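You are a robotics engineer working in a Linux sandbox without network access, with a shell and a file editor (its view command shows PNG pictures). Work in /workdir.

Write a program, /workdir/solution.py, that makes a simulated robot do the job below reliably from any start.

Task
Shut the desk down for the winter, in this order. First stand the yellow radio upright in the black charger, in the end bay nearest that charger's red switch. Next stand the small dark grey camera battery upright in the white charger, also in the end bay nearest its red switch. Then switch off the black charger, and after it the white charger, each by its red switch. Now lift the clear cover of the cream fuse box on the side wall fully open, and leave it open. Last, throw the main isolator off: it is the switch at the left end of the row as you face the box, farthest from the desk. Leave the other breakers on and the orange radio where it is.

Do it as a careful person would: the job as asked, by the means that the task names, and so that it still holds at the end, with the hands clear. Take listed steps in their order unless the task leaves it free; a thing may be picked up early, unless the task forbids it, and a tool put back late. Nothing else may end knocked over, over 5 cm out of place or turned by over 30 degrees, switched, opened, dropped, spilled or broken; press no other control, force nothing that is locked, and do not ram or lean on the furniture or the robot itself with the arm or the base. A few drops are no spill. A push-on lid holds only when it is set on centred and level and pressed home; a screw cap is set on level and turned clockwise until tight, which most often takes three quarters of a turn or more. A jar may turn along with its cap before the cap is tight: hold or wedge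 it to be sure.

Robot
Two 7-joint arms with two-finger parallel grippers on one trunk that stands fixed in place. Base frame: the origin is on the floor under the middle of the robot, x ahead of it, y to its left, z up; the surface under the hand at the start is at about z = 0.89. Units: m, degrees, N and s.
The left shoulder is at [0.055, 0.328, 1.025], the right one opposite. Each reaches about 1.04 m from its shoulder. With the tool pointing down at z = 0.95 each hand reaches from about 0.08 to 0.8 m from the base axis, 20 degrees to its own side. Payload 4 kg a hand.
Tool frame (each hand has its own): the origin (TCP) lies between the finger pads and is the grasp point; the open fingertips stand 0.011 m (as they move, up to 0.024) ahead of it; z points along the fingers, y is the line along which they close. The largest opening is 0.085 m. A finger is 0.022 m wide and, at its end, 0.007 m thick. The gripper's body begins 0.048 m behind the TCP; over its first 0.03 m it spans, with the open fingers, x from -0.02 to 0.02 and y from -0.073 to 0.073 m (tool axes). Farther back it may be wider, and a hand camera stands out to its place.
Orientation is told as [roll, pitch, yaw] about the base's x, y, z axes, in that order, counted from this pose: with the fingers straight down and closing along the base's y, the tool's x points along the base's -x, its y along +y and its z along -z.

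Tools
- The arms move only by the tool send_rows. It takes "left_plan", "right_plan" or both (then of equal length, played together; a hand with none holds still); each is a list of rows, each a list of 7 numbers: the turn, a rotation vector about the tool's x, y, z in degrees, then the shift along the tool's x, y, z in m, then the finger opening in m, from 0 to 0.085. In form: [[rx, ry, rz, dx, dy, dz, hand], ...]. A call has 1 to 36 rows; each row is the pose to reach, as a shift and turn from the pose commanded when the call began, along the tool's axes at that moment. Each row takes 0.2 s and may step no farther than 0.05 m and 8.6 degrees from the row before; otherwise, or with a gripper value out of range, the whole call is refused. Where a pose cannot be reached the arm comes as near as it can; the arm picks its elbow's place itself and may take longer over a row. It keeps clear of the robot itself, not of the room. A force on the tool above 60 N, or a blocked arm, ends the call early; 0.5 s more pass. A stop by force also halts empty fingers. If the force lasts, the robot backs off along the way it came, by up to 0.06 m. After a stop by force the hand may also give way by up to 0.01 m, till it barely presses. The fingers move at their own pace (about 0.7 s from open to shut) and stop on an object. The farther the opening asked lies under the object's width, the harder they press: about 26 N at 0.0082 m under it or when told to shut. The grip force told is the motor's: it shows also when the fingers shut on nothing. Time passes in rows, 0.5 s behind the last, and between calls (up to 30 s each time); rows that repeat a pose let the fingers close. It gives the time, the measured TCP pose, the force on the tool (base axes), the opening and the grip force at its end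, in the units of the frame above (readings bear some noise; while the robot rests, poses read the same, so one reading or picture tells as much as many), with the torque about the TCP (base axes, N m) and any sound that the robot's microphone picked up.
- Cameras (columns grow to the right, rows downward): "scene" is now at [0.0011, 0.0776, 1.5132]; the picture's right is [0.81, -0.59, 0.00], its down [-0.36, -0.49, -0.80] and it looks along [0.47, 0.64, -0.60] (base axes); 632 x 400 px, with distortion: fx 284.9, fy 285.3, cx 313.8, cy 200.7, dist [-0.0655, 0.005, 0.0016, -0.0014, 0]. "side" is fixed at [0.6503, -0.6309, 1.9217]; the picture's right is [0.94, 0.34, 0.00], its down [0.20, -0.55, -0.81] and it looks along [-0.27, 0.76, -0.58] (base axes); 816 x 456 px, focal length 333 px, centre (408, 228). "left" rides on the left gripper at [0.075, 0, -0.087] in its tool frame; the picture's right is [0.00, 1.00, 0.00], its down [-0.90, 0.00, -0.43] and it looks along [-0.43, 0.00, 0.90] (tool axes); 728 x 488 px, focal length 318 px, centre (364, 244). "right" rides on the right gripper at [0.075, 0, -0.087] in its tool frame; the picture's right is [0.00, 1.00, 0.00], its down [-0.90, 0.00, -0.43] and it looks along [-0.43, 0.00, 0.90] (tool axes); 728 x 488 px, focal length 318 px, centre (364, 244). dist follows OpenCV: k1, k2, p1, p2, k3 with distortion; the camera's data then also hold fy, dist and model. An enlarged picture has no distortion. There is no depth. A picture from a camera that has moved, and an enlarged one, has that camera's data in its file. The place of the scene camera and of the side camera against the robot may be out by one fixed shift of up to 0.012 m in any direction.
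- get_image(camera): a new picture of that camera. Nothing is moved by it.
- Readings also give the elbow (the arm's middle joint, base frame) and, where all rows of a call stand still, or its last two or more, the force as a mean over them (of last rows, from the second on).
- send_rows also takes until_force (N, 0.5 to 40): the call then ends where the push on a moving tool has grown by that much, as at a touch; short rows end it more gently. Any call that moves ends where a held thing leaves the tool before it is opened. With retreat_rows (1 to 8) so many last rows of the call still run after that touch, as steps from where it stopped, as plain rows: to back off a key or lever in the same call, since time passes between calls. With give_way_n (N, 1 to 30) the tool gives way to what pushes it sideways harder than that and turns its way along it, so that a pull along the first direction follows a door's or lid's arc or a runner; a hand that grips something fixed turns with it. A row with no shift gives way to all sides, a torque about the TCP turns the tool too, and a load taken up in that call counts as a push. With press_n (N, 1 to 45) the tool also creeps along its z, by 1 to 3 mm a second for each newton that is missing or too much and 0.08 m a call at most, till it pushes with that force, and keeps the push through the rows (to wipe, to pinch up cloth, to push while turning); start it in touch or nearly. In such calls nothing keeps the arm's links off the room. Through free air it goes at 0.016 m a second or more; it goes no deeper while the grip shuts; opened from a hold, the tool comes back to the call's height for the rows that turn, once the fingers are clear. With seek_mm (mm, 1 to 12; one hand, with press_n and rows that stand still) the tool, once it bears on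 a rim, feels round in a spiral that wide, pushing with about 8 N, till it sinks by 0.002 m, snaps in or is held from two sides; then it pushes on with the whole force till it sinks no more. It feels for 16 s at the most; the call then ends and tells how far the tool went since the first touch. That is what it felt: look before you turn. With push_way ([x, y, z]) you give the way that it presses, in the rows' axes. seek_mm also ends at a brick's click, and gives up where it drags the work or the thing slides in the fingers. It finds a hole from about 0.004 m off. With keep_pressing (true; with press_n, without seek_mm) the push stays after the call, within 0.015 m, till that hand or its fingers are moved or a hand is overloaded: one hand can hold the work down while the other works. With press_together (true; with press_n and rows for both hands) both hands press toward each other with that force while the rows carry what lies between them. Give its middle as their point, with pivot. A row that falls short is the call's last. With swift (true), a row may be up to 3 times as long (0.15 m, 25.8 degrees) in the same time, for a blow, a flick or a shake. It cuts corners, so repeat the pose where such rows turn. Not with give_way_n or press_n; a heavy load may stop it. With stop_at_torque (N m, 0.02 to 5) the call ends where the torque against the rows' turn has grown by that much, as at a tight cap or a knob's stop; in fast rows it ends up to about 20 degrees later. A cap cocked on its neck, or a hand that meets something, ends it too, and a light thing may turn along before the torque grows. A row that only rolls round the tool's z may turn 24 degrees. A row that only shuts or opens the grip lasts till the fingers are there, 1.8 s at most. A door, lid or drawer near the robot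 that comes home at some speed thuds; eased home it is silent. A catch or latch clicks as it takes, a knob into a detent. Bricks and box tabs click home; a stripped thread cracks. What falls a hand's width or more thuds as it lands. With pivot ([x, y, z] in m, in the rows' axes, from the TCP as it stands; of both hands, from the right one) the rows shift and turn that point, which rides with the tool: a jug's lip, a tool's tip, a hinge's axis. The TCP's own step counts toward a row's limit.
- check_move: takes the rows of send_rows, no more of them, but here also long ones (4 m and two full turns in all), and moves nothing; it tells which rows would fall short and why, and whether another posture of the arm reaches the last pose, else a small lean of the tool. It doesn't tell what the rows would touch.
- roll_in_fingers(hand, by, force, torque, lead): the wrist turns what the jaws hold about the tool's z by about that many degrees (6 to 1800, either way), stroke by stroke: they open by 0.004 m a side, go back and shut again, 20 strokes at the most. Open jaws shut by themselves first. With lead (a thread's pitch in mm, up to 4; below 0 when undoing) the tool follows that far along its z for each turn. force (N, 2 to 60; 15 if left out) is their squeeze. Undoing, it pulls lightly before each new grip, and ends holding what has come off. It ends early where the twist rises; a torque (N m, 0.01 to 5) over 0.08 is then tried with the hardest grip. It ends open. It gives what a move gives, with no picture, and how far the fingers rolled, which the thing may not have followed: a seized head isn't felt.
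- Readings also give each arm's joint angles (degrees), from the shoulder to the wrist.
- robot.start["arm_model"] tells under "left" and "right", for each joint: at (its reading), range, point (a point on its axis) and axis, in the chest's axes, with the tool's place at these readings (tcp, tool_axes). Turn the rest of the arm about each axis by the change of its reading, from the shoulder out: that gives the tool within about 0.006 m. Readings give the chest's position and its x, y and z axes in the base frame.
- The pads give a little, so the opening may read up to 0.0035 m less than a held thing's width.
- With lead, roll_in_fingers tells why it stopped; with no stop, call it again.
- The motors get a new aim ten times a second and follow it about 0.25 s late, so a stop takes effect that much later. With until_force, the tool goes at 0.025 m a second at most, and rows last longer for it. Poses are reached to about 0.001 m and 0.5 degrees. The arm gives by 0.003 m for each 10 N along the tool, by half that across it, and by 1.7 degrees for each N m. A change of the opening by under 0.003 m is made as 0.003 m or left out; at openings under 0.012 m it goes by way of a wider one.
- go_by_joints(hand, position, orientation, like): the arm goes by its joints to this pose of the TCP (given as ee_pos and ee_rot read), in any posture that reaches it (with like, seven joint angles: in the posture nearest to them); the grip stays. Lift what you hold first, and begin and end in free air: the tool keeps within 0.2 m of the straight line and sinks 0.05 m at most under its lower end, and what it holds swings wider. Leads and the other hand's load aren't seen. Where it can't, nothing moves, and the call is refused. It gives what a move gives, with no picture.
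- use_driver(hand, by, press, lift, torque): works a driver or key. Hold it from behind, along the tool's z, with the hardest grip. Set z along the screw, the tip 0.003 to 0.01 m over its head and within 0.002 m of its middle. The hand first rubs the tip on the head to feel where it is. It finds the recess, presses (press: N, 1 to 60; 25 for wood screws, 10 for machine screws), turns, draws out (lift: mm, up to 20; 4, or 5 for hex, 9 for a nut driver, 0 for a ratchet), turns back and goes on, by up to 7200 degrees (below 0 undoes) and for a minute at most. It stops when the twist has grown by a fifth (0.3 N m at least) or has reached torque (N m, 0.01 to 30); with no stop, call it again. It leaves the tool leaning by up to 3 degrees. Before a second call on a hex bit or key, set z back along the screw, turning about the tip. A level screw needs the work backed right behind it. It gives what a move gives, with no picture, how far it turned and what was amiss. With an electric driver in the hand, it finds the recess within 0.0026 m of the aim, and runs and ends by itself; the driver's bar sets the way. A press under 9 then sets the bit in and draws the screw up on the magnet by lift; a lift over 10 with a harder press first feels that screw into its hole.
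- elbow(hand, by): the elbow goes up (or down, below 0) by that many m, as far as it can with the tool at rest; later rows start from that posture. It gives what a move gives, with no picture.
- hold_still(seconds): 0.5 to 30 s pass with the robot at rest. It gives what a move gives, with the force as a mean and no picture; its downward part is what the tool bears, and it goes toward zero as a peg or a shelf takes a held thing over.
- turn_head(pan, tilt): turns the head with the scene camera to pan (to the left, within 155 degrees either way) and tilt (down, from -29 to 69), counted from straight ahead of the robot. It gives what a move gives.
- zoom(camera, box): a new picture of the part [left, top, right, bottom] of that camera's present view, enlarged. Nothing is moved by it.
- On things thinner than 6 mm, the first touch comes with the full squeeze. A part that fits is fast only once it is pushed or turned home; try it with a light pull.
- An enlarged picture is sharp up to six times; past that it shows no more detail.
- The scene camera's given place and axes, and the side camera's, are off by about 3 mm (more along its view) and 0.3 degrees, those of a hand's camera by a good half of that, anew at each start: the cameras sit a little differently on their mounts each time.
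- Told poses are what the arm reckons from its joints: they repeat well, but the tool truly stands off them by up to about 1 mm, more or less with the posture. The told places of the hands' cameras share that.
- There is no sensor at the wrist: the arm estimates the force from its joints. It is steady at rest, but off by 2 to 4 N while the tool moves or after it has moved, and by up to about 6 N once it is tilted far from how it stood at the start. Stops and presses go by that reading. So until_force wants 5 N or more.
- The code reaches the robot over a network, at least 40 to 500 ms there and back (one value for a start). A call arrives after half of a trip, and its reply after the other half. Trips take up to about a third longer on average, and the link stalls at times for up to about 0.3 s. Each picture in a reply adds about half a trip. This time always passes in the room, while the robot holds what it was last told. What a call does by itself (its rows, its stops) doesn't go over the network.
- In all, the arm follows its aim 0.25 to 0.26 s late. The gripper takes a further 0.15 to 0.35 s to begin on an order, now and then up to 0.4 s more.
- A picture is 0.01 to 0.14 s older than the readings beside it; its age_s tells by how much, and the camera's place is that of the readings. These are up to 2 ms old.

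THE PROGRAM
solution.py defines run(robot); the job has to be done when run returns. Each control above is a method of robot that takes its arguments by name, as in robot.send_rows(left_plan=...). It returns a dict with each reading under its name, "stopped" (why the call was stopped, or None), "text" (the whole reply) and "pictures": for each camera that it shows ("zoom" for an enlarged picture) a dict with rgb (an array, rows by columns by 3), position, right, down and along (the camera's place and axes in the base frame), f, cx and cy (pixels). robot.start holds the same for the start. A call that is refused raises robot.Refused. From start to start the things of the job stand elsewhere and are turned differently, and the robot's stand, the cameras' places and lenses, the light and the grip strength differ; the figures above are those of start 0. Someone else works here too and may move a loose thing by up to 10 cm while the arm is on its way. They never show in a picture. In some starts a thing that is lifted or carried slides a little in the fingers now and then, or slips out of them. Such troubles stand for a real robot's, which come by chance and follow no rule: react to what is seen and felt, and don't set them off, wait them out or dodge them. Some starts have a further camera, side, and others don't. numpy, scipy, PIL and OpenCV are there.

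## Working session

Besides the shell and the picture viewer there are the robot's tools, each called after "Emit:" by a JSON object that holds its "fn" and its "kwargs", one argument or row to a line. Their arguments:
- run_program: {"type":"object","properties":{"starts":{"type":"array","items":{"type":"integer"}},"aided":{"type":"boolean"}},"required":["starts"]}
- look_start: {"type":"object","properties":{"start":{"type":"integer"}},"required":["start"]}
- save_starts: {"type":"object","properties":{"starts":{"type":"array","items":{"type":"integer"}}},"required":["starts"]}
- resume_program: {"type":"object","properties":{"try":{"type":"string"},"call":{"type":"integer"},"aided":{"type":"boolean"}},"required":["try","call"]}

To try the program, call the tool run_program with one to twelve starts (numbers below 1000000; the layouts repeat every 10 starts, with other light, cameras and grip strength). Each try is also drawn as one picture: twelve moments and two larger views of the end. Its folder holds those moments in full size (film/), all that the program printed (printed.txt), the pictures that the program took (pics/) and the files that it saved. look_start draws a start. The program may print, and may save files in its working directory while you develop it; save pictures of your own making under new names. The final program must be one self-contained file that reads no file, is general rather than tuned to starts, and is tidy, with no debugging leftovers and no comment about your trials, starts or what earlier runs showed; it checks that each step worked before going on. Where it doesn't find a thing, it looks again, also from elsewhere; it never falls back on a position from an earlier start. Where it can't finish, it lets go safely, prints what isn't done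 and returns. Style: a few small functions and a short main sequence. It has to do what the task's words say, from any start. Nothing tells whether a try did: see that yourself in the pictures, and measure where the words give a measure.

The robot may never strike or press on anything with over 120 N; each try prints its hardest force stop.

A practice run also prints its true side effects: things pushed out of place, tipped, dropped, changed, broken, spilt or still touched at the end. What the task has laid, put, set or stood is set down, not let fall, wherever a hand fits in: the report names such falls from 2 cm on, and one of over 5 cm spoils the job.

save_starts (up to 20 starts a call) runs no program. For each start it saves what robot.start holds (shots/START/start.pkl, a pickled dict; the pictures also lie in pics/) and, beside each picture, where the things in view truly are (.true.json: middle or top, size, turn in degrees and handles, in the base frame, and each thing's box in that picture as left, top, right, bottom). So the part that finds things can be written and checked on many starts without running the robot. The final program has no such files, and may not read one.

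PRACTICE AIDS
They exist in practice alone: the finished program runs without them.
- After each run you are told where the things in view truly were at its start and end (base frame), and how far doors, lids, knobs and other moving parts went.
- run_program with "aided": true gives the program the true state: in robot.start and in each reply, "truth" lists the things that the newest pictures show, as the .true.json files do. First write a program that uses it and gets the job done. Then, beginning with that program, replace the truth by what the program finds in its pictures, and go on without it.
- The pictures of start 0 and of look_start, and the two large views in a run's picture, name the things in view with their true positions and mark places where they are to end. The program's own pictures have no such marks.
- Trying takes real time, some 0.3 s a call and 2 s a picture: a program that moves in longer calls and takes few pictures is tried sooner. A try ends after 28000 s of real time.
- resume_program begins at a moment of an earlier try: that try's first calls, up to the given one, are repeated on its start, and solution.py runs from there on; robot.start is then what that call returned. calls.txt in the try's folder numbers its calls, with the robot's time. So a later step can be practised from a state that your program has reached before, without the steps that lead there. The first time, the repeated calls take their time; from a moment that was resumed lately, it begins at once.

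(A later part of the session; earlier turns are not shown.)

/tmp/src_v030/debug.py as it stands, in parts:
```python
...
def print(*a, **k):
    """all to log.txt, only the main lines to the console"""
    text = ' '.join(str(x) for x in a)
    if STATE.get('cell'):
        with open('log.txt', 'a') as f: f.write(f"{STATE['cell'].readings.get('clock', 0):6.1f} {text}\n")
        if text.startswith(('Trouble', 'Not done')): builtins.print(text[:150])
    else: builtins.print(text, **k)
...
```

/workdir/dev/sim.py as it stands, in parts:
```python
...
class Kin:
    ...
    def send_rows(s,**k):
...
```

Emit:
{"fn": "run_program", "kwargs": {
  "starts": [310,311,312,313,314,315,316,317,318,319],
  "aided": false
}}

```text
start 310: the program ran to its end; ended at 327 s after 109 calls; force stops 0; side effects: none; picture: runs/034_start310/film.png
truly, at the start (base frame, m): beach radio middle [0.435, 0.308, 0.982], turned -131.0 degrees; radio charger slot four top [0.698, 0.443, 0.915], turned -90.0 degrees; camera battery middle [0.278, 0.19, 0.911], turned 109.0 degrees; camera battery charger slot four top [0.698, 0.077, 0.915], turned -90.0 degrees; radio charger switch middle [0.639, 0.42, 0.922], turned to 50.0 degrees (shut 0.0, open 50.0); camera battery charger switch middle [0.639, 0.066, 0.922], turned to 50.0 degrees (shut 0.0, open 50.0); fuse box cover middle [0.1, 0.825, 1.407], turned to -0.0 degrees (shut 0.0, open 100.0); fuse box main breaker middle [-0.016, 0.841, 1.431], turned to 28.0 degrees (shut -28.0, open 28.0); rubber stamp middle [0.388, -0.25, 0.929], turned -90.0 degrees; small pot for sun cream middle [0.488, -0.38, 0.923], turned 61.0 degrees; beach radio middle [0.478, 0.52, 0.982], turned -95.0 degrees; lantern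 crank middle [0.628, -0.194, 1.061], turned to 0.0 degrees (shut 0.0, open 360.0); brass token middle [0.412, -0.52, 0.895], turned -91.0 degrees; brass token middle [0.449, -0.52, 0.895], turned -88.0 degrees; brass token middle [0.485, -0.52, 0.895], turned -94.0 degrees; brass token middle [0.413, -0.556, 0.895], turned -89.0 degrees
truly, at the end (base frame, m): beach radio middle [0.695, 0.443, 1.007], turned -90.0 degrees; radio charger slot four top [0.695, 0.442, 0.915], turned -91.0 degrees; camera battery middle [0.691, 0.077, 0.936], turned 89.0 degrees; camera battery charger slot four top [0.693, 0.076, 0.915], turned -91.0 degrees; radio charger switch middle [0.626, 0.42, 0.922], turned to -0.0 degrees (shut 0.0, open 50.0); camera battery charger switch middle [0.624, 0.066, 0.922], turned to -0.0 degrees (shut 0.0, open 50.0); fuse box cover middle [0.1, 0.805, 1.521], turned to 100.0 degrees (shut 0.0, open 100.0); fuse box main breaker middle [-0.016, 0.841, 1.414], turned to -28.0 degrees (shut -28.0, open 28.0); fuse box lights breaker middle [0.01, 0.846, 1.429], turned to 28.0 degrees (shut -28.0, open 28.0); fuse box sockets breaker middle [0.028, 0.846, 1.429], turned to 28.0 degrees (shut -28.0, open 28.0); fuse box oven breaker middle [0.19, 0.846, 1.429], turned to 28.0 degrees (shut -28.0, open 28.0); brass token middle [0.413, -0.592, 0.895], turned -88.0 degrees; coin middle [0.412, -0.64, 0.895], turned -90.0 degrees; brass token middle [0.413, -0.556, 0.895], turned -89.0 degrees; coin middle [0.412, -0.678, 0.895], turned -90.0 degrees; brass token middle [0.412, -0.52, 0.895], turned -91.0 degrees
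truly, parts that move: radio charger switch turns from 0 (shut) to 50 (open) degrees: 50 at the start, -0 to 50 on the way, -0 at the end; camera battery charger switch turns from 0 (shut) to 50 (open) degrees: 50 at the start, -0 to 50 on the way, -0 at the end; fuse box cover turns from 0 (shut) to 100 (open) degrees: -0 at the start, -0 to 100 on the way, 100 at the end; fuse box main breaker turns from -28 (shut) to 28 (open) degrees: 28 at the start, -28 to 28 on the way, -28 at the end; lantern crank turns from 0 (shut) to 360 (open) degrees: 0 at the start, 0 to 0 on the way, 0 at the end; fuse box sockets breaker turns from -28 (shut) to 28 (open) degrees: 28 at the start, 28 to 28 on the way, 28 at the end; fuse box lights breaker turns from -28 (shut) to 28 (open) degrees: 28 at the start, 28 to 28 on the way, 28 at the end; first aid cabinet door turns from 0 (shut) to 105 (open) degrees: 0 at the start, 0 to 0 on the way, 0 at the end
Done: find the chargers.
Done: stand the yellow radio in the black charger.
Done: stand the battery in the white charger.
Done: switch off the black charger.
Done: switch off the white charger.
Done: open the fuse box.
Done: throw the main isolator off.

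start 311: the program ran to its end; ended at 381 s after 123 calls; force stops 0; side effects: none; picture: runs/034_start311/film.png
truly, at the start (base frame, m): beach radio middle [0.677, -0.077, 0.982], turned -16.0 degrees; radio charger slot four top [0.948, -0.393, 0.915], turned -135.0 degrees; camera battery middle [0.635, -0.236, 0.911], turned -87.0 degrees; camera battery charger slot four top [0.689, -0.651, 0.915], turned -135.0 degrees; radio charger switch middle [0.89, -0.367, 0.922], turned to 50.0 degrees (shut 0.0, open 50.0); fuse box cover middle [0.796, 0.301, 1.407], turned to -0.0 degrees (shut 0.0, open 100.0); fuse box main breaker middle [0.725, 0.394, 1.431], turned to 28.0 degrees (shut -28.0, open 28.0); lesson card middle [0.366, -0.479, 0.89], turned -131.0 degrees; rubber stamp middle [0.239, -0.663, 0.929], turned -135.0 degrees; lantern switch middle [0.395, -0.727, 0.911], turned to -0.0 degrees (shut 0.0, open 50.0)
truly, at the end (base frame, m): beach radio middle [0.943, -0.391, 1.007], turned -136.0 degrees; radio charger slot four top [0.943, -0.39, 0.915], turned -136.0 degrees; camera battery middle [0.689, -0.65, 0.936], turned -135.0 degrees; camera battery charger slot four top [0.687, -0.65, 0.915], turned -136.0 degrees; fuse box cover middle [0.781, 0.286, 1.521], turned to 100.0 degrees (shut 0.0, open 100.0); fuse box main breaker middle [0.725, 0.394, 1.414], turned to -28.0 degrees (shut -28.0, open 28.0); fuse box lights breaker middle [0.746, 0.379, 1.429], turned to 28.0 degrees (shut -28.0, open 28.0); fuse box sockets breaker middle [0.759, 0.366, 1.429], turned to 28.0 degrees (shut -28.0, open 28.0); fuse box oven breaker middle [0.874, 0.251, 1.429], turned to 28.0 degrees (shut -28.0, open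 28.0); rubber stamp middle [0.239, -0.663, 0.929], turned -135.0 degrees; small pot for sun cream middle [0.218, -0.826, 0.923], turned 16.0 degrees; lantern crank middle [0.448, -0.793, 1.061], turned to 0.0 degrees (shut 0.0, open 360.0); brass token middle [0.065, -0.871, 0.895], turned -136.0 degrees; lesson card middle [0.366, -0.479, 0.89], turned -131.0 degrees; lantern switch middle [0.395, -0.727, 0.911], turned to -0.0 degrees (shut 0.0, open 50.0); brass token middle [0.04, -0.897, 0.895], turned -134.0 degrees
truly, parts that move: radio charger switch turns from 0 (shut) to 50 (open) degrees: 50 at the start, -0 to 50 on the way, -0 at the end; fuse box cover turns from 0 (shut) to 100 (open) degrees: -0 at the start, -0 to 100 on the way, 100 at the end; fuse box main breaker turns from -28 (shut) to 28 (open) degrees: 28 at the start, -28 to 28 on the way, -28 at the end; lantern switch turns from 0 (shut) to 50 (open) degrees: -0 at the start, -0 to -0 on the way, -0 at the end; lantern crank turns from 0 (shut) to 360 (open) degrees: 0 at the start, 0 to 0 on the way, 0 at the end; camera battery charger switch turns from 0 (shut) to 50 (open) degrees: 50 at the start, -0 to 50 on the way, -0 at the end; keys drawer of the desk slides from 0 (shut) to 420 (open) mm: 0 at the start, 0 to 0 on the way, 0 at the end; first aid cabinet door turns from 0 (shut) to 105 (open) degrees: 0 at the start, 0 to 0 on the way, 0 at the end
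Done: find the chargers.
Done: stand the yellow radio in the black charger.
Done: stand the battery in the white charger.
Done: switch off the black charger.
Done: switch off the white charger.
Done: open the fuse box.
Done: throw the main isolator off.

start 312: the program ran to its end; ended at 281 s after 115 calls; force stops 0; side effects: none; picture: runs/034_start312/film.png
truly, at the start (base frame, m): beach radio middle [0.567, 0.442, 0.982], turned 97.0 degrees; radio charger slot four top [0.798, 0.543, 0.915], turned -90.0 degrees; camera battery middle [0.619, 0.168, 0.911], turned -167.0 degrees; camera battery charger slot four top [0.798, 0.177, 0.915], turned -90.0 degrees; radio charger switch middle [0.739, 0.52, 0.922], turned to 50.0 degrees (shut 0.0, open 50.0); camera battery charger switch middle [0.739, 0.166, 0.922], turned to 50.0 degrees (shut 0.0, open 50.0); fuse box cover middle [0.2, 0.925, 1.407], turned to -0.0 degrees (shut 0.0, open 100.0); fuse box main breaker middle [0.084, 0.941, 1.431], turned to 28.0 degrees (shut -28.0, open 28.0); brass token middle [0.512, -0.42, 0.895], turned -91.0 degrees; brass token middle [0.513, -0.456, 0.895], turned -89.0 degrees; rubber stamp middle [0.488, -0.15, 0.929], turned -90.0 degrees; brass token middle [0.549, -0.42, 0.895], turned -88.0 degrees; small pot for sun cream middle [0.588, -0.28, 0.923], turned 61.0 degrees; brass token middle [0.513, -0.492, 0.895], turned -88.0 degrees; brass token middle [0.549, -0.456, 0.895], turned -87.0 degrees; brass token middle [0.585, -0.42, 0.895], turned -94.0 degrees
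truly, at the end (base frame, m): beach radio middle [0.796, 0.542, 1.007], turned 90.0 degrees; radio charger slot four top [0.796, 0.542, 0.915], turned -90.0 degrees; camera battery middle [0.794, 0.178, 0.936], turned -92.0 degrees; camera battery charger slot four top [0.794, 0.176, 0.915], turned -91.0 degrees; radio charger switch middle [0.727, 0.52, 0.922], turned to -0.0 degrees (shut 0.0, open 50.0); camera battery charger switch middle [0.725, 0.166, 0.922], turned to -0.0 degrees (shut 0.0, open 50.0); fuse box cover middle [0.2, 0.905, 1.521], turned to 100.0 degrees (shut 0.0, open 100.0); fuse box main breaker middle [0.084, 0.941, 1.414], turned to -28.0 degrees (shut -28.0, open 28.0); fuse box lights breaker middle [0.11, 0.946, 1.429], turned to 28.0 degrees (shut -28.0, open 28.0); fuse box sockets breaker middle [0.128, 0.946, 1.429], turned to 28.0 degrees (shut -28.0, open 28.0); fuse box oven breaker middle [0.29, 0.946, 1.429], turned to 28.0 degrees (shut -28.0, open 28.0)
truly, parts that move: radio charger switch turns from 0 (shut) to 50 (open) degrees: 50 at the start, -0 to 50 on the way, -0 at the end; camera battery charger switch turns from 0 (shut) to 50 (open) degrees: 50 at the start, -0 to 50 on the way, -0 at the end; fuse box cover turns from 0 (shut) to 100 (open) degrees: -0 at the start, -0 to 100 on the way, 100 at the end; fuse box main breaker turns from -28 (shut) to 28 (open) degrees: 28 at the start, -28 to 28 on the way, -28 at the end; fuse box sockets breaker turns from -28 (shut) to 28 (open) degrees: 28 at the start, 28 to 28 on the way, 28 at the end; fuse box lights breaker turns from -28 (shut) to 28 (open) degrees: 28 at the start, 28 to 28 on the way, 28 at the end; fuse box oven breaker turns from -28 (shut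) to 28 (open) degrees: 28 at the start, 28 to 28 on the way, 28 at the end; first aid cabinet door turns from 0 (shut) to 105 (open) degrees: 0 at the start, 0 to 0 on the way, 0 at the end
Done: find the chargers.
Done: stand the yellow radio in the black charger.
Done: stand the battery in the white charger.
Done: switch off the black charger.
Done: switch off the white charger.
Done: open the fuse box.
Done: throw the main isolator off.

start 313: the program ran to its end; ended at 314 s after 118 calls; force stops 0; side effects: none; picture: runs/034_start313/film.png
truly, at the start (base frame, m): beach radio middle [0.614, -0.432, 0.982], turned -87.0 degrees; radio charger slot four top [0.877, -0.464, 0.915], turned -135.0 degrees; camera battery middle [0.471, -0.389, 0.911], turned -53.0 degrees; camera battery charger slot four top [0.619, -0.722, 0.915], turned -135.0 degrees; radio charger switch middle [0.819, -0.437, 0.922], turned to 50.0 degrees (shut 0.0, open 50.0); camera battery charger switch middle [0.569, -0.688, 0.922], turned to 50.0 degrees (shut 0.0, open 50.0); fuse box cover middle [0.725, 0.23, 1.407], turned to -0.0 degrees (shut 0.0, open 100.0); fuse box main breaker middle [0.654, 0.323, 1.431], turned to 28.0 degrees (shut -28.0, open 28.0); lesson card middle [0.296, -0.55, 0.89], turned -131.0 degrees; fuse box lights breaker middle [0.676, 0.308, 1.429], turned to 28.0 degrees (shut -28.0, open 28.0); fuse box sockets breaker middle [0.688, 0.295, 1.429], turned to 28.0 degrees (shut -28.0, open 28.0); beach radio middle [0.776, -0.253, 0.982], turned -140.0 degrees
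truly, at the end (base frame, m): beach radio middle [0.877, -0.465, 1.007], turned -135.0 degrees; radio charger slot four top [0.877, -0.463, 0.915], turned -135.0 degrees; camera battery middle [0.618, -0.72, 0.936], turned -135.0 degrees; camera battery charger slot four top [0.618, -0.722, 0.915], turned -135.0 degrees; camera battery charger switch middle [0.562, -0.681, 0.922], turned to -0.0 degrees (shut 0.0, open 50.0); fuse box cover middle [0.71, 0.215, 1.521], turned to 100.0 degrees (shut 0.0, open 100.0); fuse box main breaker middle [0.654, 0.323, 1.414], turned to -28.0 degrees (shut -28.0, open 28.0); fuse box lights breaker middle [0.676, 0.308, 1.429], turned to 28.0 degrees (shut -28.0, open 28.0); fuse box sockets breaker middle [0.688, 0.295, 1.429], turned to 28.0 degrees (shut -28.0, open 28.0); fuse box oven breaker middle [0.803, 0.181, 1.429], turned to 28.0 degrees (shut -28.0, open 28.0); rubber stamp middle [0.168, -0.734, 0.929], turned -135.0 degrees; lesson card middle [0.296, -0.55, 0.89], turned -131.0 degrees; lantern crank middle [0.378, -0.864, 1.061], turned to 0.0 degrees (shut 0.0, open 360.0); lantern switch middle [0.324, -0.798, 0.911], turned to -0.0 degrees (shut 0.0, open 50.0); small pot for sun cream middle [0.147, -0.897, 0.923], turned 16.0 degrees
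truly, parts that move: radio charger switch turns from 0 (shut) to 50 (open) degrees: 50 at the start, -0 to 50 on the way, -0 at the end; camera battery charger switch turns from 0 (shut) to 50 (open) degrees: 50 at the start, -0 to 50 on the way, -0 at the end; fuse box cover turns from 0 (shut) to 100 (open) degrees: -0 at the start, -0 to 100 on the way, 100 at the end; fuse box main breaker turns from -28 (shut) to 28 (open) degrees: 28 at the start, -28 to 28 on the way, -28 at the end; fuse box lights breaker turns from -28 (shut) to 28 (open) degrees: 28 at the start, 28 to 28 on the way, 28 at the end; fuse box sockets breaker turns from -28 (shut) to 28 (open) degrees: 28 at the start, 28 to 28 on the way, 28 at the end; lantern switch turns from 0 (shut) to 50 (open) degrees: -0 at the start, -0 to -0 on the way, -0 at the end; lantern crank turns from 0 (shut) to 360 (open) degrees: 0 at the start, 0 to 0 on the way, 0 at the end
Done: find the chargers.
Done: stand the yellow radio in the black charger.
Done: stand the battery in the white charger.
Done: switch off the black charger.
Done: switch off the white charger.
Done: open the fuse box.
Done: throw the main isolator off.

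start 314: the program ran to its end; ended at 427 s after 140 calls; force stops 0; side effects: none; picture: runs/034_start314/film.png
truly, at the start (base frame, m): beach radio middle [0.467, 0.261, 0.982], turned -116.0 degrees; radio charger slot four top [0.698, 0.443, 0.915], turned -90.0 degrees; camera battery middle [0.517, 0.3, 0.911], turned -92.0 degrees; camera battery charger slot four top [0.698, 0.077, 0.915], turned -90.0 degrees; radio charger switch middle [0.639, 0.42, 0.922], turned to 50.0 degrees (shut 0.0, open 50.0); camera battery charger switch middle [0.639, 0.066, 0.922], turned to 50.0 degrees (shut 0.0, open 50.0); fuse box cover middle [0.1, 0.825, 1.407], turned to -0.0 degrees (shut 0.0, open 100.0); fuse box main breaker middle [-0.016, 0.841, 1.431], turned to 28.0 degrees (shut -28.0, open 28.0); rubber stamp middle [0.388, -0.25, 0.929], turned -90.0 degrees; small pot for sun cream middle [0.488, -0.38, 0.923], turned 61.0 degrees; beach radio middle [0.478, 0.52, 0.982], turned -95.0 degrees; lantern crank middle [0.628, -0.194, 1.061], turned to 0.0 degrees (shut 0.0, open 360.0); brass token middle [0.412, -0.52, 0.895], turned -91.0 degrees; brass token middle [0.449, -0.52, 0.895], turned -88.0 degrees; brass token middle [0.485, -0.52, 0.895], turned -94.0 degrees; brass token middle [0.413, -0.556, 0.895], turned -89.0 degrees
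truly, at the end (base frame, m): beach radio middle [0.695, 0.441, 1.007], turned -90.0 degrees; radio charger slot four top [0.695, 0.442, 0.915], turned -91.0 degrees; camera battery middle [0.692, 0.075, 0.936], turned -90.0 degrees; camera battery charger slot four top [0.694, 0.076, 0.915], turned -91.0 degrees; radio charger switch middle [0.626, 0.42, 0.922], turned to -0.0 degrees (shut 0.0, open 50.0); camera battery charger switch middle [0.625, 0.066, 0.922], turned to -0.0 degrees (shut 0.0, open 50.0); fuse box cover middle [0.1, 0.805, 1.521], turned to 100.0 degrees (shut 0.0, open 100.0); fuse box main breaker middle [-0.016, 0.841, 1.414], turned to -28.0 degrees (shut -28.0, open 28.0); fuse box lights breaker middle [0.01, 0.846, 1.429], turned to 28.0 degrees (shut -28.0, open 28.0); fuse box sockets breaker middle [0.028, 0.846, 1.429], turned to 28.0 degrees (shut -28.0, open 28.0); fuse box oven breaker middle [0.19, 0.846, 1.429], turned to 28.0 degrees (shut -28.0, open 28.0); brass token middle [0.413, -0.592, 0.895], turned -88.0 degrees; brass token middle [0.413, -0.556, 0.895], turned -89.0 degrees; coin middle [0.412, -0.678, 0.895], turned -90.0 degrees; brass token middle [0.412, -0.52, 0.895], turned -91.0 degrees; brass token middle [0.45, -0.592, 0.895], turned -94.0 degrees
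truly, parts that move: radio charger switch turns from 0 (shut) to 50 (open) degrees: 50 at the start, -0 to 50 on the way, -0 at the end; camera battery charger switch turns from 0 (shut) to 50 (open) degrees: 50 at the start, -0 to 50 on the way, -0 at the end; fuse box cover turns from 0 (shut) to 100 (open) degrees: -0 at the start, -0 to 100 on the way, 100 at the end; fuse box main breaker turns from -28 (shut) to 28 (open) degrees: 28 at the start, -28 to 28 on the way, -28 at the end; lantern crank turns from 0 (shut) to 360 (open) degrees: 0 at the start, 0 to 0 on the way, 0 at the end; fuse box oven breaker turns from -28 (shut) to 28 (open) degrees: 28 at the start, 28 to 28 on the way, 28 at the end; fuse box sockets breaker turns from -28 (shut) to 28 (open) degrees: 28 at the start, 28 to 28 on the way, 28 at the end; fuse box lights breaker turns from -28 (shut) to 28 (open) degrees: 28 at the start, 28 to 28 on the way, 28 at the end
Done: find the chargers.
Done: stand the yellow radio in the black charger.
Done: stand the battery in the white charger.
Done: switch off the black charger.
Done: switch off the white charger.
Done: open the fuse box.
Done: throw the main isolator off.

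start 315: the program ran to its end; ended at 314 s after 116 calls; force stops 0; side effects: none; picture: runs/034_start315/film.png
truly, at the start (base frame, m): beach radio middle [0.489, 0.436, 0.982], turned 157.0 degrees; radio charger slot four top [0.798, 0.543, 0.915], turned -90.0 degrees; camera battery middle [0.536, 0.33, 0.911], turned -166.0 degrees; camera battery charger slot four top [0.798, 0.177, 0.915], turned -90.0 degrees; radio charger switch middle [0.739, 0.52, 0.922], turned to 50.0 degrees (shut 0.0, open 50.0); camera battery charger switch middle [0.739, 0.166, 0.922], turned to 50.0 degrees (shut 0.0, open 50.0); fuse box cover middle [0.2, 0.925, 1.407], turned to -0.0 degrees (shut 0.0, open 100.0); fuse box main breaker middle [0.084, 0.941, 1.431], turned to 28.0 degrees (shut -28.0, open 28.0); brass token middle [0.512, -0.42, 0.895], turned -91.0 degrees; brass token middle [0.513, -0.456, 0.895], turned -89.0 degrees; rubber stamp middle [0.488, -0.15, 0.929], turned -90.0 degrees; brass token middle [0.549, -0.42, 0.895], turned -88.0 degrees; small pot for sun cream middle [0.588, -0.28, 0.923], turned 61.0 degrees; brass token middle [0.513, -0.492, 0.895], turned -88.0 degrees; brass token middle [0.549, -0.456, 0.895], turned -87.0 degrees; brass token middle [0.585, -0.42, 0.895], turned -94.0 degrees
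truly, at the end (base frame, m): beach radio middle [0.793, 0.542, 1.007], turned 89.0 degrees; radio charger slot four top [0.793, 0.542, 0.915], turned -91.0 degrees; camera battery middle [0.795, 0.176, 0.936], turned 89.0 degrees; camera battery charger slot four top [0.795, 0.176, 0.915], turned -91.0 degrees; radio charger switch middle [0.724, 0.52, 0.922], turned to -0.0 degrees (shut 0.0, open 50.0); camera battery charger switch middle [0.726, 0.166, 0.922], turned to -0.0 degrees (shut 0.0, open 50.0); fuse box cover middle [0.2, 0.905, 1.521], turned to 100.0 degrees (shut 0.0, open 100.0); fuse box main breaker middle [0.084, 0.941, 1.414], turned to -28.0 degrees (shut -28.0, open 28.0); fuse box lights breaker middle [0.11, 0.946, 1.429], turned to 28.0 degrees (shut -28.0, open 28.0); fuse box sockets breaker middle [0.128, 0.946, 1.429], turned to 28.0 degrees (shut -28.0, open 28.0); fuse box oven breaker middle [0.29, 0.946, 1.429], turned to 28.0 degrees (shut -28.0, open 28.0)
truly, parts that move: radio charger switch turns from 0 (shut) to 50 (open) degrees: 50 at the start, -0 to 50 on the way, -0 at the end; camera battery charger switch turns from 0 (shut) to 50 (open) degrees: 50 at the start, -0 to 50 on the way, -0 at the end; fuse box cover turns from 0 (shut) to 100 (open) degrees: -0 at the start, -0 to 100 on the way, 100 at the end; fuse box main breaker turns from -28 (shut) to 28 (open) degrees: 28 at the start, -28 to 28 on the way, -28 at the end; fuse box lights breaker turns from -28 (shut) to 28 (open) degrees: 28 at the start, 28 to 28 on the way, 28 at the end; first aid cabinet door turns from 0 (shut) to 105 (open) degrees: 0 at the start, 0 to 0 on the way, 0 at the end; keys drawer of the desk slides from 0 (shut) to 420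 (open) mm: 0 at the start, 0 to 0 on the way, 0 at the end; bands drawer of the desk slides from 0 (shut) to 420 (open) mm: 0 at the start, 0 to 0 on the way, 0 at the end
Done: find the chargers.
Done: stand the yellow radio in the black charger.
Done: stand the battery in the white charger.
Done: switch off the black charger.
Done: switch off the white charger.
Done: open the fuse box.
Done: throw the main isolator off.

start 316: the program ran to its end; ended at 331 s after 120 calls; force stops 0; side effects: none; picture: runs/034_start316/film.png
truly, at the start (base frame, m): beach radio middle [0.486, -0.301, 0.982], turned -159.0 degrees; radio charger slot four top [0.877, -0.464, 0.915], turned -135.0 degrees; camera battery middle [0.621, -0.279, 0.911], turned 80.0 degrees; camera battery charger slot four top [0.619, -0.722, 0.915], turned -135.0 degrees; radio charger switch middle [0.819, -0.437, 0.922], turned to 50.0 degrees (shut 0.0, open 50.0); camera battery charger switch middle [0.569, -0.688, 0.922], turned to 50.0 degrees (shut 0.0, open 50.0); fuse box cover middle [0.725, 0.23, 1.407], turned to -0.0 degrees (shut 0.0, open 100.0); fuse box main breaker middle [0.654, 0.323, 1.431], turned to 28.0 degrees (shut -28.0, open 28.0); lesson card middle [0.296, -0.55, 0.89], turned -131.0 degrees; fuse box lights breaker middle [0.676, 0.308, 1.429], turned to 28.0 degrees (shut -28.0, open 28.0); fuse box sockets breaker middle [0.688, 0.295, 1.429], turned to 28.0 degrees (shut -28.0, open 28.0); beach radio middle [0.776, -0.253, 0.982], turned -140.0 degrees
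truly, at the end (base frame, m): beach radio middle [0.877, -0.461, 1.007], turned -135.0 degrees; radio charger slot four top [0.877, -0.463, 0.915], turned -135.0 degrees; camera battery middle [0.609, -0.713, 0.936], turned 43.0 degrees; camera battery charger slot four top [0.607, -0.715, 0.915], turned -138.0 degrees; camera battery charger switch middle [0.553, -0.671, 0.922], turned to -0.0 degrees (shut 0.0, open 50.0); fuse box cover middle [0.71, 0.215, 1.521], turned to 100.0 degrees (shut 0.0, open 100.0); fuse box main breaker middle [0.654, 0.323, 1.414], turned to -28.0 degrees (shut -28.0, open 28.0); fuse box lights breaker middle [0.676, 0.308, 1.429], turned to 28.0 degrees (shut -28.0, open 28.0); fuse box sockets breaker middle [0.688, 0.295, 1.429], turned to 28.0 degrees (shut -28.0, open 28.0); fuse box oven breaker middle [0.803, 0.181, 1.429], turned to 28.0 degrees (shut -28.0, open 28.0); rubber stamp middle [0.168, -0.734, 0.929], turned -135.0 degrees; lesson card middle [0.296, -0.55, 0.89], turned -131.0 degrees; lantern crank middle [0.378, -0.864, 1.061], turned to 0.0 degrees (shut 0.0, open 360.0); lantern switch middle [0.324, -0.798, 0.911], turned to -0.0 degrees (shut 0.0, open 50.0); small pot for sun cream middle [0.147, -0.897, 0.923], turned 16.0 degrees
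truly, parts that move: radio charger switch turns from 0 (shut) to 50 (open) degrees: 50 at the start, -0 to 50 on the way, -0 at the end; camera battery charger switch turns from 0 (shut) to 50 (open) degrees: 50 at the start, -0 to 50 on the way, -0 at the end; fuse box cover turns from 0 (shut) to 100 (open) degrees: -0 at the start, -0 to 100 on the way, 100 at the end; fuse box main breaker turns from -28 (shut) to 28 (open) degrees: 28 at the start, -28 to 28 on the way, -28 at the end; fuse box lights breaker turns from -28 (shut) to 28 (open) degrees: 28 at the start, 28 to 28 on the way, 28 at the end; fuse box sockets breaker turns from -28 (shut) to 28 (open) degrees: 28 at the start, 28 to 28 on the way, 28 at the end; lantern switch turns from 0 (shut) to 50 (open) degrees: -0 at the start, -0 to -0 on the way, -0 at the end; lantern crank turns from 0 (shut) to 360 (open) degrees: 0 at the start, 0 to 0 on the way, 0 at the end
Done: find the chargers.
Done: stand the yellow radio in the black charger.
Done: stand the battery in the white charger.
Trouble: the right hand fell 0.012 m short.
Done: switch off the black charger.
Done: switch off the white charger.
Done: open the fuse box.
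Done: throw the main isolator off.

start 317: the program ran to its end; ended at 298 s after 112 calls; force stops 0; side effects: none; picture: runs/034_start317/film.png
truly, at the start (base frame, m): beach radio middle [0.54, -0.271, 0.982], turned 83.0 degrees; radio charger slot four top [0.877, -0.464, 0.915], turned -135.0 degrees; camera battery middle [0.479, -0.433, 0.911], turned -62.0 degrees; camera battery charger slot four top [0.619, -0.722, 0.915], turned -135.0 degrees; radio charger switch middle [0.819, -0.437, 0.922], turned to 50.0 degrees (shut 0.0, open 50.0); camera battery charger switch middle [0.569, -0.688, 0.922], turned to 50.0 degrees (shut 0.0, open 50.0); fuse box cover middle [0.725, 0.23, 1.407], turned to -0.0 degrees (shut 0.0, open 100.0); fuse box main breaker middle [0.654, 0.323, 1.431], turned to 28.0 degrees (shut -28.0, open 28.0); lesson card middle [0.296, -0.55, 0.89], turned -131.0 degrees; fuse box lights breaker middle [0.676, 0.308, 1.429], turned to 28.0 degrees (shut -28.0, open 28.0); beach radio middle [0.776, -0.253, 0.982], turned -140.0 degrees
truly, at the end (base frame, m): beach radio middle [0.876, -0.464, 1.007], turned 45.0 degrees; radio charger slot four top [0.876, -0.463, 0.915], turned -135.0 degrees; camera battery middle [0.615, -0.719, 0.936], turned 45.0 degrees; camera battery charger slot four top [0.616, -0.72, 0.915], turned -136.0 degrees; camera battery charger switch middle [0.56, -0.679, 0.922], turned to -0.0 degrees (shut 0.0, open 50.0); fuse box cover middle [0.71, 0.215, 1.521], turned to 100.0 degrees (shut 0.0, open 100.0); fuse box main breaker middle [0.654, 0.323, 1.414], turned to -28.0 degrees (shut -28.0, open 28.0); fuse box lights breaker middle [0.676, 0.308,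 1.429], turned to 28.0 degrees (shut -28.0, open 28.0); fuse box sockets breaker middle [0.688, 0.295, 1.429], turned to 28.0 degrees (shut -28.0, open 28.0); fuse box oven breaker middle [0.803, 0.181, 1.429], turned to 28.0 degrees (shut -28.0, open 28.0); rubber stamp middle [0.168, -0.734, 0.929], turned -135.0 degrees; lesson card middle [0.296, -0.55, 0.89], turned -131.0 degrees; lantern crank middle [0.378, -0.864, 1.061], turned to 0.0 degrees (shut 0.0, open 360.0); lantern switch middle [0.324, -0.798, 0.911], turned to -0.0 degrees (shut 0.0, open 50.0); small pot for sun cream middle [0.147, -0.897, 0.923], turned 16.0 degrees
truly, parts that move: radio charger switch turns from 0 (shut) to 50 (open) degrees: 50 at the start, -0 to 50 on the way, -0 at the end; camera battery charger switch turns from 0 (shut) to 50 (open) degrees: 50 at the start, -0 to 50 on the way, -0 at the end; fuse box cover turns from 0 (shut) to 100 (open) degrees: -0 at the start, -0 to 100 on the way, 100 at the end; fuse box main breaker turns from -28 (shut) to 28 (open) degrees: 28 at the start, -28 to 28 on the way, -28 at the end; fuse box lights breaker turns from -28 (shut) to 28 (open) degrees: 28 at the start, 28 to 28 on the way, 28 at the end; lantern switch turns from 0 (shut) to 50 (open) degrees: -0 at the start, -0 to -0 on the way, -0 at the end; first aid cabinet door turns from 0 (shut) to 105 (open) degrees: 0 at the start, 0 to 0 on the way, 0 at the end; keys drawer of the desk slides from 0 (shut) to 420 (open) mm: 0 at the start, 0 to 0 on the way, 0 at the end
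Done: find the chargers.
Done: stand the yellow radio in the black charger.
Done: stand the battery in the white charger.
Done: switch off the black charger.
Done: switch off the white charger.
Done: open the fuse box.
Done: throw the main isolator off.

start 318: the program ran to its end; ended at 286 s after 120 calls; force stops 0; side effects: none; picture: runs/034_start318/film.png
truly, at the start (base frame, m): beach radio middle [0.405, 0.372, 0.982], turned 161.0 degrees; radio charger slot four top [0.698, 0.543, 0.915], turned -90.0 degrees; camera battery middle [0.564, 0.22, 0.911], turned -159.0 degrees; camera battery charger slot four top [0.698, 0.177, 0.915], turned -90.0 degrees; camera battery charger switch middle [0.639, 0.166, 0.922], turned to 50.0 degrees (shut 0.0, open 50.0); fuse box cover middle [0.1, 0.925, 1.407], turned to -0.0 degrees (shut 0.0, open 100.0); fuse box main breaker middle [-0.016, 0.941, 1.431], turned to 28.0 degrees (shut -28.0, open 28.0); small pot for sun cream middle [0.488, -0.28, 0.923], turned 61.0 degrees; brass token middle [0.412, -0.42, 0.895], turned -91.0 degrees; brass token middle [0.449, -0.42, 0.895], turned -88.0 degrees; brass token middle [0.413, -0.456, 0.895], turned -89.0 degrees; brass token middle [0.485, -0.42, 0.895], turned -94.0 degrees; brass token middle [0.449, -0.456, 0.895], turned -87.0 degrees; rubber stamp middle [0.388, -0.15, 0.929], turned -90.0 degrees; brass token middle [0.413, -0.492, 0.895], turned -88.0 degrees; brass token middle [0.484, -0.457, 0.895], turned -89.0 degrees
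truly, at the end (base frame, m): beach radio middle [0.695, 0.543, 1.007], turned 89.0 degrees; radio charger slot four top [0.694, 0.542, 0.915], turned -91.0 degrees; camera battery middle [0.692, 0.178, 0.936], turned -91.0 degrees; camera battery charger slot four top [0.693, 0.175, 0.915], turned -91.0 degrees; radio charger switch middle [0.626, 0.52, 0.922], turned to -0.0 degrees (shut 0.0, open 50.0); camera battery charger switch middle [0.624, 0.166, 0.922], turned to -0.0 degrees (shut 0.0, open 50.0); fuse box cover middle [0.1, 0.905, 1.521], turned to 100.0 degrees (shut 0.0, open 100.0); fuse box main breaker middle [-0.016, 0.941, 1.414], turned to -28.0 degrees (shut -28.0, open 28.0); fuse box lights breaker middle [0.01, 0.946, 1.429], turned to 28.0 degrees (shut -28.0, open 28.0); fuse box sockets breaker middle [0.028, 0.946, 1.429], turned to 28.0 degrees (shut -28.0, open 28.0); fuse box oven breaker middle [0.19, 0.946, 1.429], turned to 28.0 degrees (shut -28.0, open 28.0); coin middle [0.412, -0.578, 0.895], turned -90.0 degrees; coin middle [0.412, -0.54, 0.895], turned -90.0 degrees; brass token middle [0.413, -0.492, 0.895], turned -88.0 degrees; brass token middle [0.413, -0.456, 0.895], turned -89.0 degrees; coin middle [0.448, -0.578, 0.895], turned -90.0 degrees
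truly, parts that move: camera battery charger switch turns from 0 (shut) to 50 (open) degrees: 50 at the start, -0 to 50 on the way, -0 at the end; fuse box cover turns from 0 (shut) to 100 (open) degrees: -0 at the start, -0 to 100 on the way, 100 at the end; fuse box main breaker turns from -28 (shut) to 28 (open) degrees: 28 at the start, -28 to 28 on the way, -28 at the end; radio charger switch turns from 0 (shut) to 50 (open) degrees: 50 at the start, -0 to 50 on the way, -0 at the end; desk bell plunger slides from 0 (shut) to 3 (open) mm: -0 at the start, -0 to -0 on the way, -0 at the end; first aid cabinet door turns from 0 (shut) to 105 (open) degrees: 0 at the start, 0 to 0 on the way, 0 at the end; lantern switch turns from 0 (shut) to 50 (open) degrees: -0 at the start, -0 to -0 on the way, -0 at the end; keys drawer of the desk slides from 0 (shut) to 420 (open) mm: 0 at the start, 0 to 0 on the way, 0 at the end
Done: find the chargers.
Done: stand the yellow radio in the black charger.
Done: stand the battery in the white charger.
Done: switch off the black charger.
Done: switch off the white charger.
Done: open the fuse box.
Done: throw the main isolator off.

start 319: the program ran to its end; ended at 305 s after 118 calls; force stops 0; side effects: none; picture: runs/034_start319/film.png
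truly, at the start (base frame, m): beach radio middle [0.622, -0.229, 0.982], turned 44.0 degrees; radio charger slot four top [0.877, -0.464, 0.915], turned -135.0 degrees; camera battery middle [0.414, -0.57, 0.911], turned 130.0 degrees; camera battery charger slot four top [0.619, -0.722, 0.915], turned -135.0 degrees; radio charger switch middle [0.819, -0.437, 0.922], turned to 50.0 degrees (shut 0.0, open 50.0); camera battery charger switch middle [0.569, -0.688, 0.922], turned to 50.0 degrees (shut 0.0, open 50.0); fuse box cover middle [0.725, 0.23, 1.407], turned to -0.0 degrees (shut 0.0, open 100.0); fuse box main breaker middle [0.654, 0.323, 1.431], turned to 28.0 degrees (shut -28.0, open 28.0); lesson card middle [0.296, -0.55, 0.89], turned -131.0 degrees; fuse box lights breaker middle [0.676, 0.308, 1.429], turned to 28.0 degrees (shut -28.0, open 28.0); fuse box sockets breaker middle [0.688, 0.295, 1.429], turned to 28.0 degrees (shut -28.0, open 28.0); beach radio middle [0.776, -0.253, 0.982], turned -140.0 degrees
truly, at the end (base frame, m): beach radio middle [0.873, -0.462, 1.007], turned 43.0 degrees; radio charger slot four top [0.874, -0.461, 0.915], turned -136.0 degrees; camera battery middle [0.614, -0.718, 0.936], turned -136.0 degrees; camera battery charger slot four top [0.613, -0.719, 0.915], turned -136.0 degrees; radio charger switch middle [0.81, -0.428, 0.922], turned to -0.0 degrees (shut 0.0, open 50.0); camera battery charger switch middle [0.558, -0.677, 0.922], turned to -0.0 degrees (shut 0.0, open 50.0); fuse box cover middle [0.71, 0.215, 1.521], turned to 100.0 degrees (shut 0.0, open 100.0); fuse box main breaker middle [0.654, 0.323, 1.414], turned to -28.0 degrees (shut -28.0, open 28.0); fuse box lights breaker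 middle [0.676, 0.308, 1.429], turned to 28.0 degrees (shut -28.0, open 28.0); fuse box sockets breaker middle [0.688, 0.295, 1.429], turned to 28.0 degrees (shut -28.0, open 28.0); fuse box oven breaker middle [0.803, 0.181, 1.429], turned to 28.0 degrees (shut -28.0, open 28.0); rubber stamp middle [0.168, -0.734, 0.929], turned -135.0 degrees; lesson card middle [0.296, -0.55, 0.89], turned -131.0 degrees; lantern crank middle [0.378, -0.864, 1.061], turned to 0.0 degrees (shut 0.0, open 360.0); lantern switch middle [0.324, -0.798, 0.911], turned to -0.0 degrees (shut 0.0, open 50.0); small pot for sun cream middle [0.147, -0.897, 0.923], turned 16.0 degrees
truly, parts that move: radio charger switch turns from 0 (shut) to 50 (open) degrees: 50 at the start, -0 to 50 on the way, -0 at the end; camera battery charger switch turns from 0 (shut) to 50 (open) degrees: 50 at the start, -0 to 50 on the way, -0 at the end; fuse box cover turns from 0 (shut) to 100 (open) degrees: -0 at the start, -0 to 100 on the way, 100 at the end; fuse box main breaker turns from -28 (shut) to 28 (open) degrees: 28 at the start, -28 to 28 on the way, -28 at the end; fuse box lights breaker turns from -28 (shut) to 28 (open) degrees: 28 at the start, 28 to 28 on the way, 28 at the end; fuse box sockets breaker turns from -28 (shut) to 28 (open) degrees: 28 at the start, 28 to 28 on the way, 28 at the end; lantern crank turns from 0 (shut) to 360 (open) degrees: 0 at the start, 0 to 0 on the way, 0 at the end; lantern switch turns from 0 (shut) to 50 (open) degrees: -0 at the start, -0 to -0 on the way, -0 at the end
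Done: find the chargers.
Done: stand the yellow radio in the black charger.
Done: stand the battery in the white charger.
Done: switch off the black charger.
Done: switch off the white charger.
Done: open the fuse box.
Done: throw the main isolator off.
```

View /workdir/runs/034_start316/film.png

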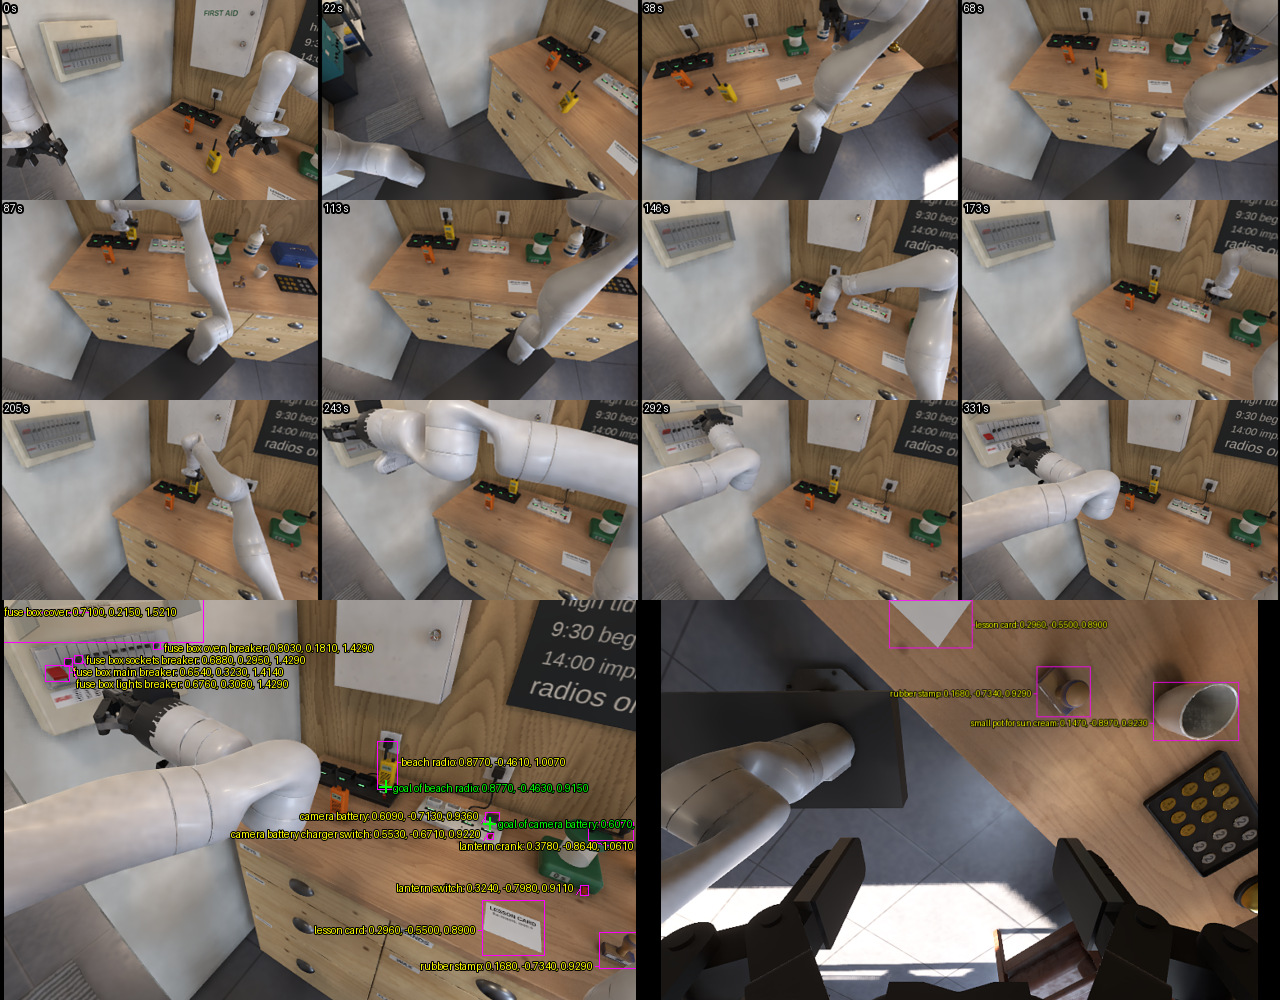

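```bash
cd /workdir && sed -n 58,95p runs/034_start316/calls.txt | tr '\n' ';'; cmp solution.py runs/034_start316/solution.py && echo same
```

```text
58 154.4 s send_rows;59 154.8 s zoom;60 155.5 s zoom;61 158.0 s send_rows;62 161.4 s send_rows;63 164.1 s send_rows;64 166.6 s send_rows;65 170.5 s send_rows;66 173.3 s send_rows;67 173.7 s zoom;68 179.4 s send_rows;69 179.8 s zoom;70 181.7 s send_rows;71 184.2 s send_rows;72 186.9 s send_rows;73 188.4 s send_rows;74 191.9 s send_rows;75 194.8 s send_rows;76 195.2 s zoom;77 202.1 s send_rows;78 205.4 s send_rows;79 205.8 s zoom;80 211.9 s send_rows;81 212.2 s zoom;82 214.2 s send_rows;83 216.5 s send_rows;84 219.3 s send_rows;85 221.2 s send_rows;86 221.6 s zoom;87 231.2 s send_rows;88 232.6 s send_rows;89 235.7 s send_rows;90 236.2 s zoom;91 239.8 s send_rows;92 240.1 s zoom;93 243.4 s send_rows;94 243.7 s zoom;95 247.6 s send_rows;same
```

```bash
cd /workdir && cp solution.py /tmp/solution_final.py && cat > solution.py <<'EOF'
def run(robot):
    r = robot.start
    print({k: r.get(k) for k in ("clock", "stopped", "right_ee_pos", "right_ee_rot", "right_contact_force", "right_joint angles", "right_elbow")})
    print(r["text"][-500:])
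    print(r["arm_model"]["right"]["range"])
    r = robot.send_rows(right_plan=[[0, 0, 0, 0, 0, 0, 0]] * 5)
    print({k: r.get(k) for k in ("clock", "stopped", "right_ee_pos", "right_contact_force")})
EOF
```

```text
(no output)
```

Emit:
{"fn": "resume_program", "kwargs": {
  "try": "runs/034_start316",
  "call": 73
}}

```text
start 316: the program ran to its end; ended at 190 s after 1 calls; force stops 0; side effects: none; picture: runs/035_start316/film.png
truly, at the start (base frame, m): beach radio middle [0.486, -0.301, 0.982], turned -159.0 degrees; radio charger slot four top [0.877, -0.464, 0.915], turned -135.0 degrees; camera battery middle [0.621, -0.279, 0.911], turned 80.0 degrees; camera battery charger slot four top [0.619, -0.722, 0.915], turned -135.0 degrees; radio charger switch middle [0.819, -0.437, 0.922], turned to 50.0 degrees (shut 0.0, open 50.0); camera battery charger switch middle [0.569, -0.688, 0.922], turned to 50.0 degrees (shut 0.0, open 50.0); fuse box cover middle [0.725, 0.23, 1.407], turned to -0.0 degrees (shut 0.0, open 100.0); fuse box main breaker middle [0.654, 0.323, 1.431], turned to 28.0 degrees (shut -28.0, open 28.0); lesson card middle [0.296, -0.55, 0.89], turned -131.0 degrees; fuse box lights breaker middle [0.676, 0.308, 1.429], turned to 28.0 degrees (shut -28.0, open 28.0); fuse box sockets breaker middle [0.688, 0.295, 1.429], turned to 28.0 degrees (shut -28.0, open 28.0); beach radio middle [0.776, -0.253, 0.982], turned -140.0 degrees
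truly, at the end (base frame, m): beach radio middle [0.877, -0.461, 1.007], turned -135.0 degrees; radio charger slot four top [0.877, -0.463, 0.915], turned -135.0 degrees; camera battery middle [0.62, -0.72, 0.936], turned 45.0 degrees; camera battery charger slot four top [0.619, -0.722, 0.915], turned -135.0 degrees; radio charger switch middle [0.813, -0.431, 0.922], turned to -0.0 degrees (shut 0.0, open 50.0); camera battery charger switch middle [0.569, -0.688, 0.922], turned to 50.0 degrees (shut 0.0, open 50.0); fuse box cover middle [0.725, 0.23, 1.407], turned to -0.0 degrees (shut 0.0, open 100.0); fuse box main breaker middle [0.654, 0.323, 1.431], turned to 28.0 degrees (shut -28.0, open 28.0); beach radio middle [0.776, -0.253, 0.982], turned -140.0 degrees; radio charger middle [0.953, -0.359, 0.911], turned -135.0 degrees; radio charger plug middle [1.017, -0.522, 1.03], turned -135.0 degrees; radio charger cord middle [1.005, -0.484, 0.922]; camera battery charger middle [0.67, -0.642, 0.911], turned -135.0 degrees; keys drawer of the desk middle [0.763, -0.251, 0.743], slid to 0.0 (shut 0.0, open 0.42); camera battery charger cord middle [0.722, -0.767, 0.922]; camera battery charger plug middle [0.734, -0.804, 1.03], turned -135.0 degrees
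truly, parts that move: radio charger switch turns from 0 (shut) to 50 (open) degrees: 50 at the start, -0 to 50 on the way, -0 at the end; camera battery charger switch turns from 0 (shut) to 50 (open) degrees: 50 at the start, 50 to 50 on the way, 50 at the end; fuse box cover turns from 0 (shut) to 100 (open) degrees: -0 at the start, -0 to -0 on the way, -0 at the end; fuse box main breaker turns from -28 (shut) to 28 (open) degrees: 28 at the start, 28 to 28 on the way, 28 at the end; fuse box lights breaker turns from -28 (shut) to 28 (open) degrees: 28 at the start, 28 to 28 on the way, 28 at the end; fuse box sockets breaker turns from -28 (shut) to 28 (open) degrees: 28 at the start, 28 to 28 on the way, 28 at the end; first aid cabinet door turns from 0 (shut) to 105 (open) degrees: 0 at the start, 0 to 0 on the way, 0 at the end; keys drawer of the desk slides from 0 (shut) to 420 (open) mm: 0 at the start, 0 to 0 on the way, 0 at the end
{'clock': 188.4, 'stopped': None, 'right_ee_pos': [0.8024, -0.4206, 1.0486], 'right_ee_rot': [-0.3, -24.2, -44.4], 'right_contact_force': [-0.1, 1.3, -0.7], 'right_joint angles': [-5.5, 57.4, -32.2, 21.9, 46.2, 88.0, 131.2], 'right_elbow': [0.4099, -0.3701, 1.2551]}
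1]
right_ee_pos: [0.8024, -0.4206, 1.0486]
right_ee_rot: [-0.3, -24.2, -44.4]
right_contact_force: [-0.1, 1.3, -0.7]
right_moment: [-0.18, 0.04, 0.04]
right_gripper_width: 0.0
right_grip_force: 34.7
right_joint angles: [-5.5, 57.4, -32.2, 21.9, 46.2, 88.0, 131.2]
right_elbow: [0.4099, -0.3701, 1.2551]
right joints allow a turn about the tool's z of: [310.0, -40.0]
chest position: [0.0001, 0.0001, 1.025]
chest axes: [[1.0, 0.0, 0.0], [0.0, 1.0, 0.0], [0.0, 0.0, 1.0]]
head pan, tilt: [-12.0, 36.1]
[[-175.0, 175.0], [-126.0, 126.0], [-175.0, 175.0], [2.0, 145.0], [-175.0, 175.0], [-117.0, 117.0], [-175.0, 175.0]]
{'clock': 190.3, 'stopped': None, 'right_ee_pos': [0.8024, -0.4206, 1.0482], 'right_contact_force': [-0.2, 0.7, 0.6]}
```

```bash
cd /workdir && cp /tmp/solution_final.py solution.py && cmp solution.py runs/034_start316/solution.py && echo restored
```

```text
restored
```

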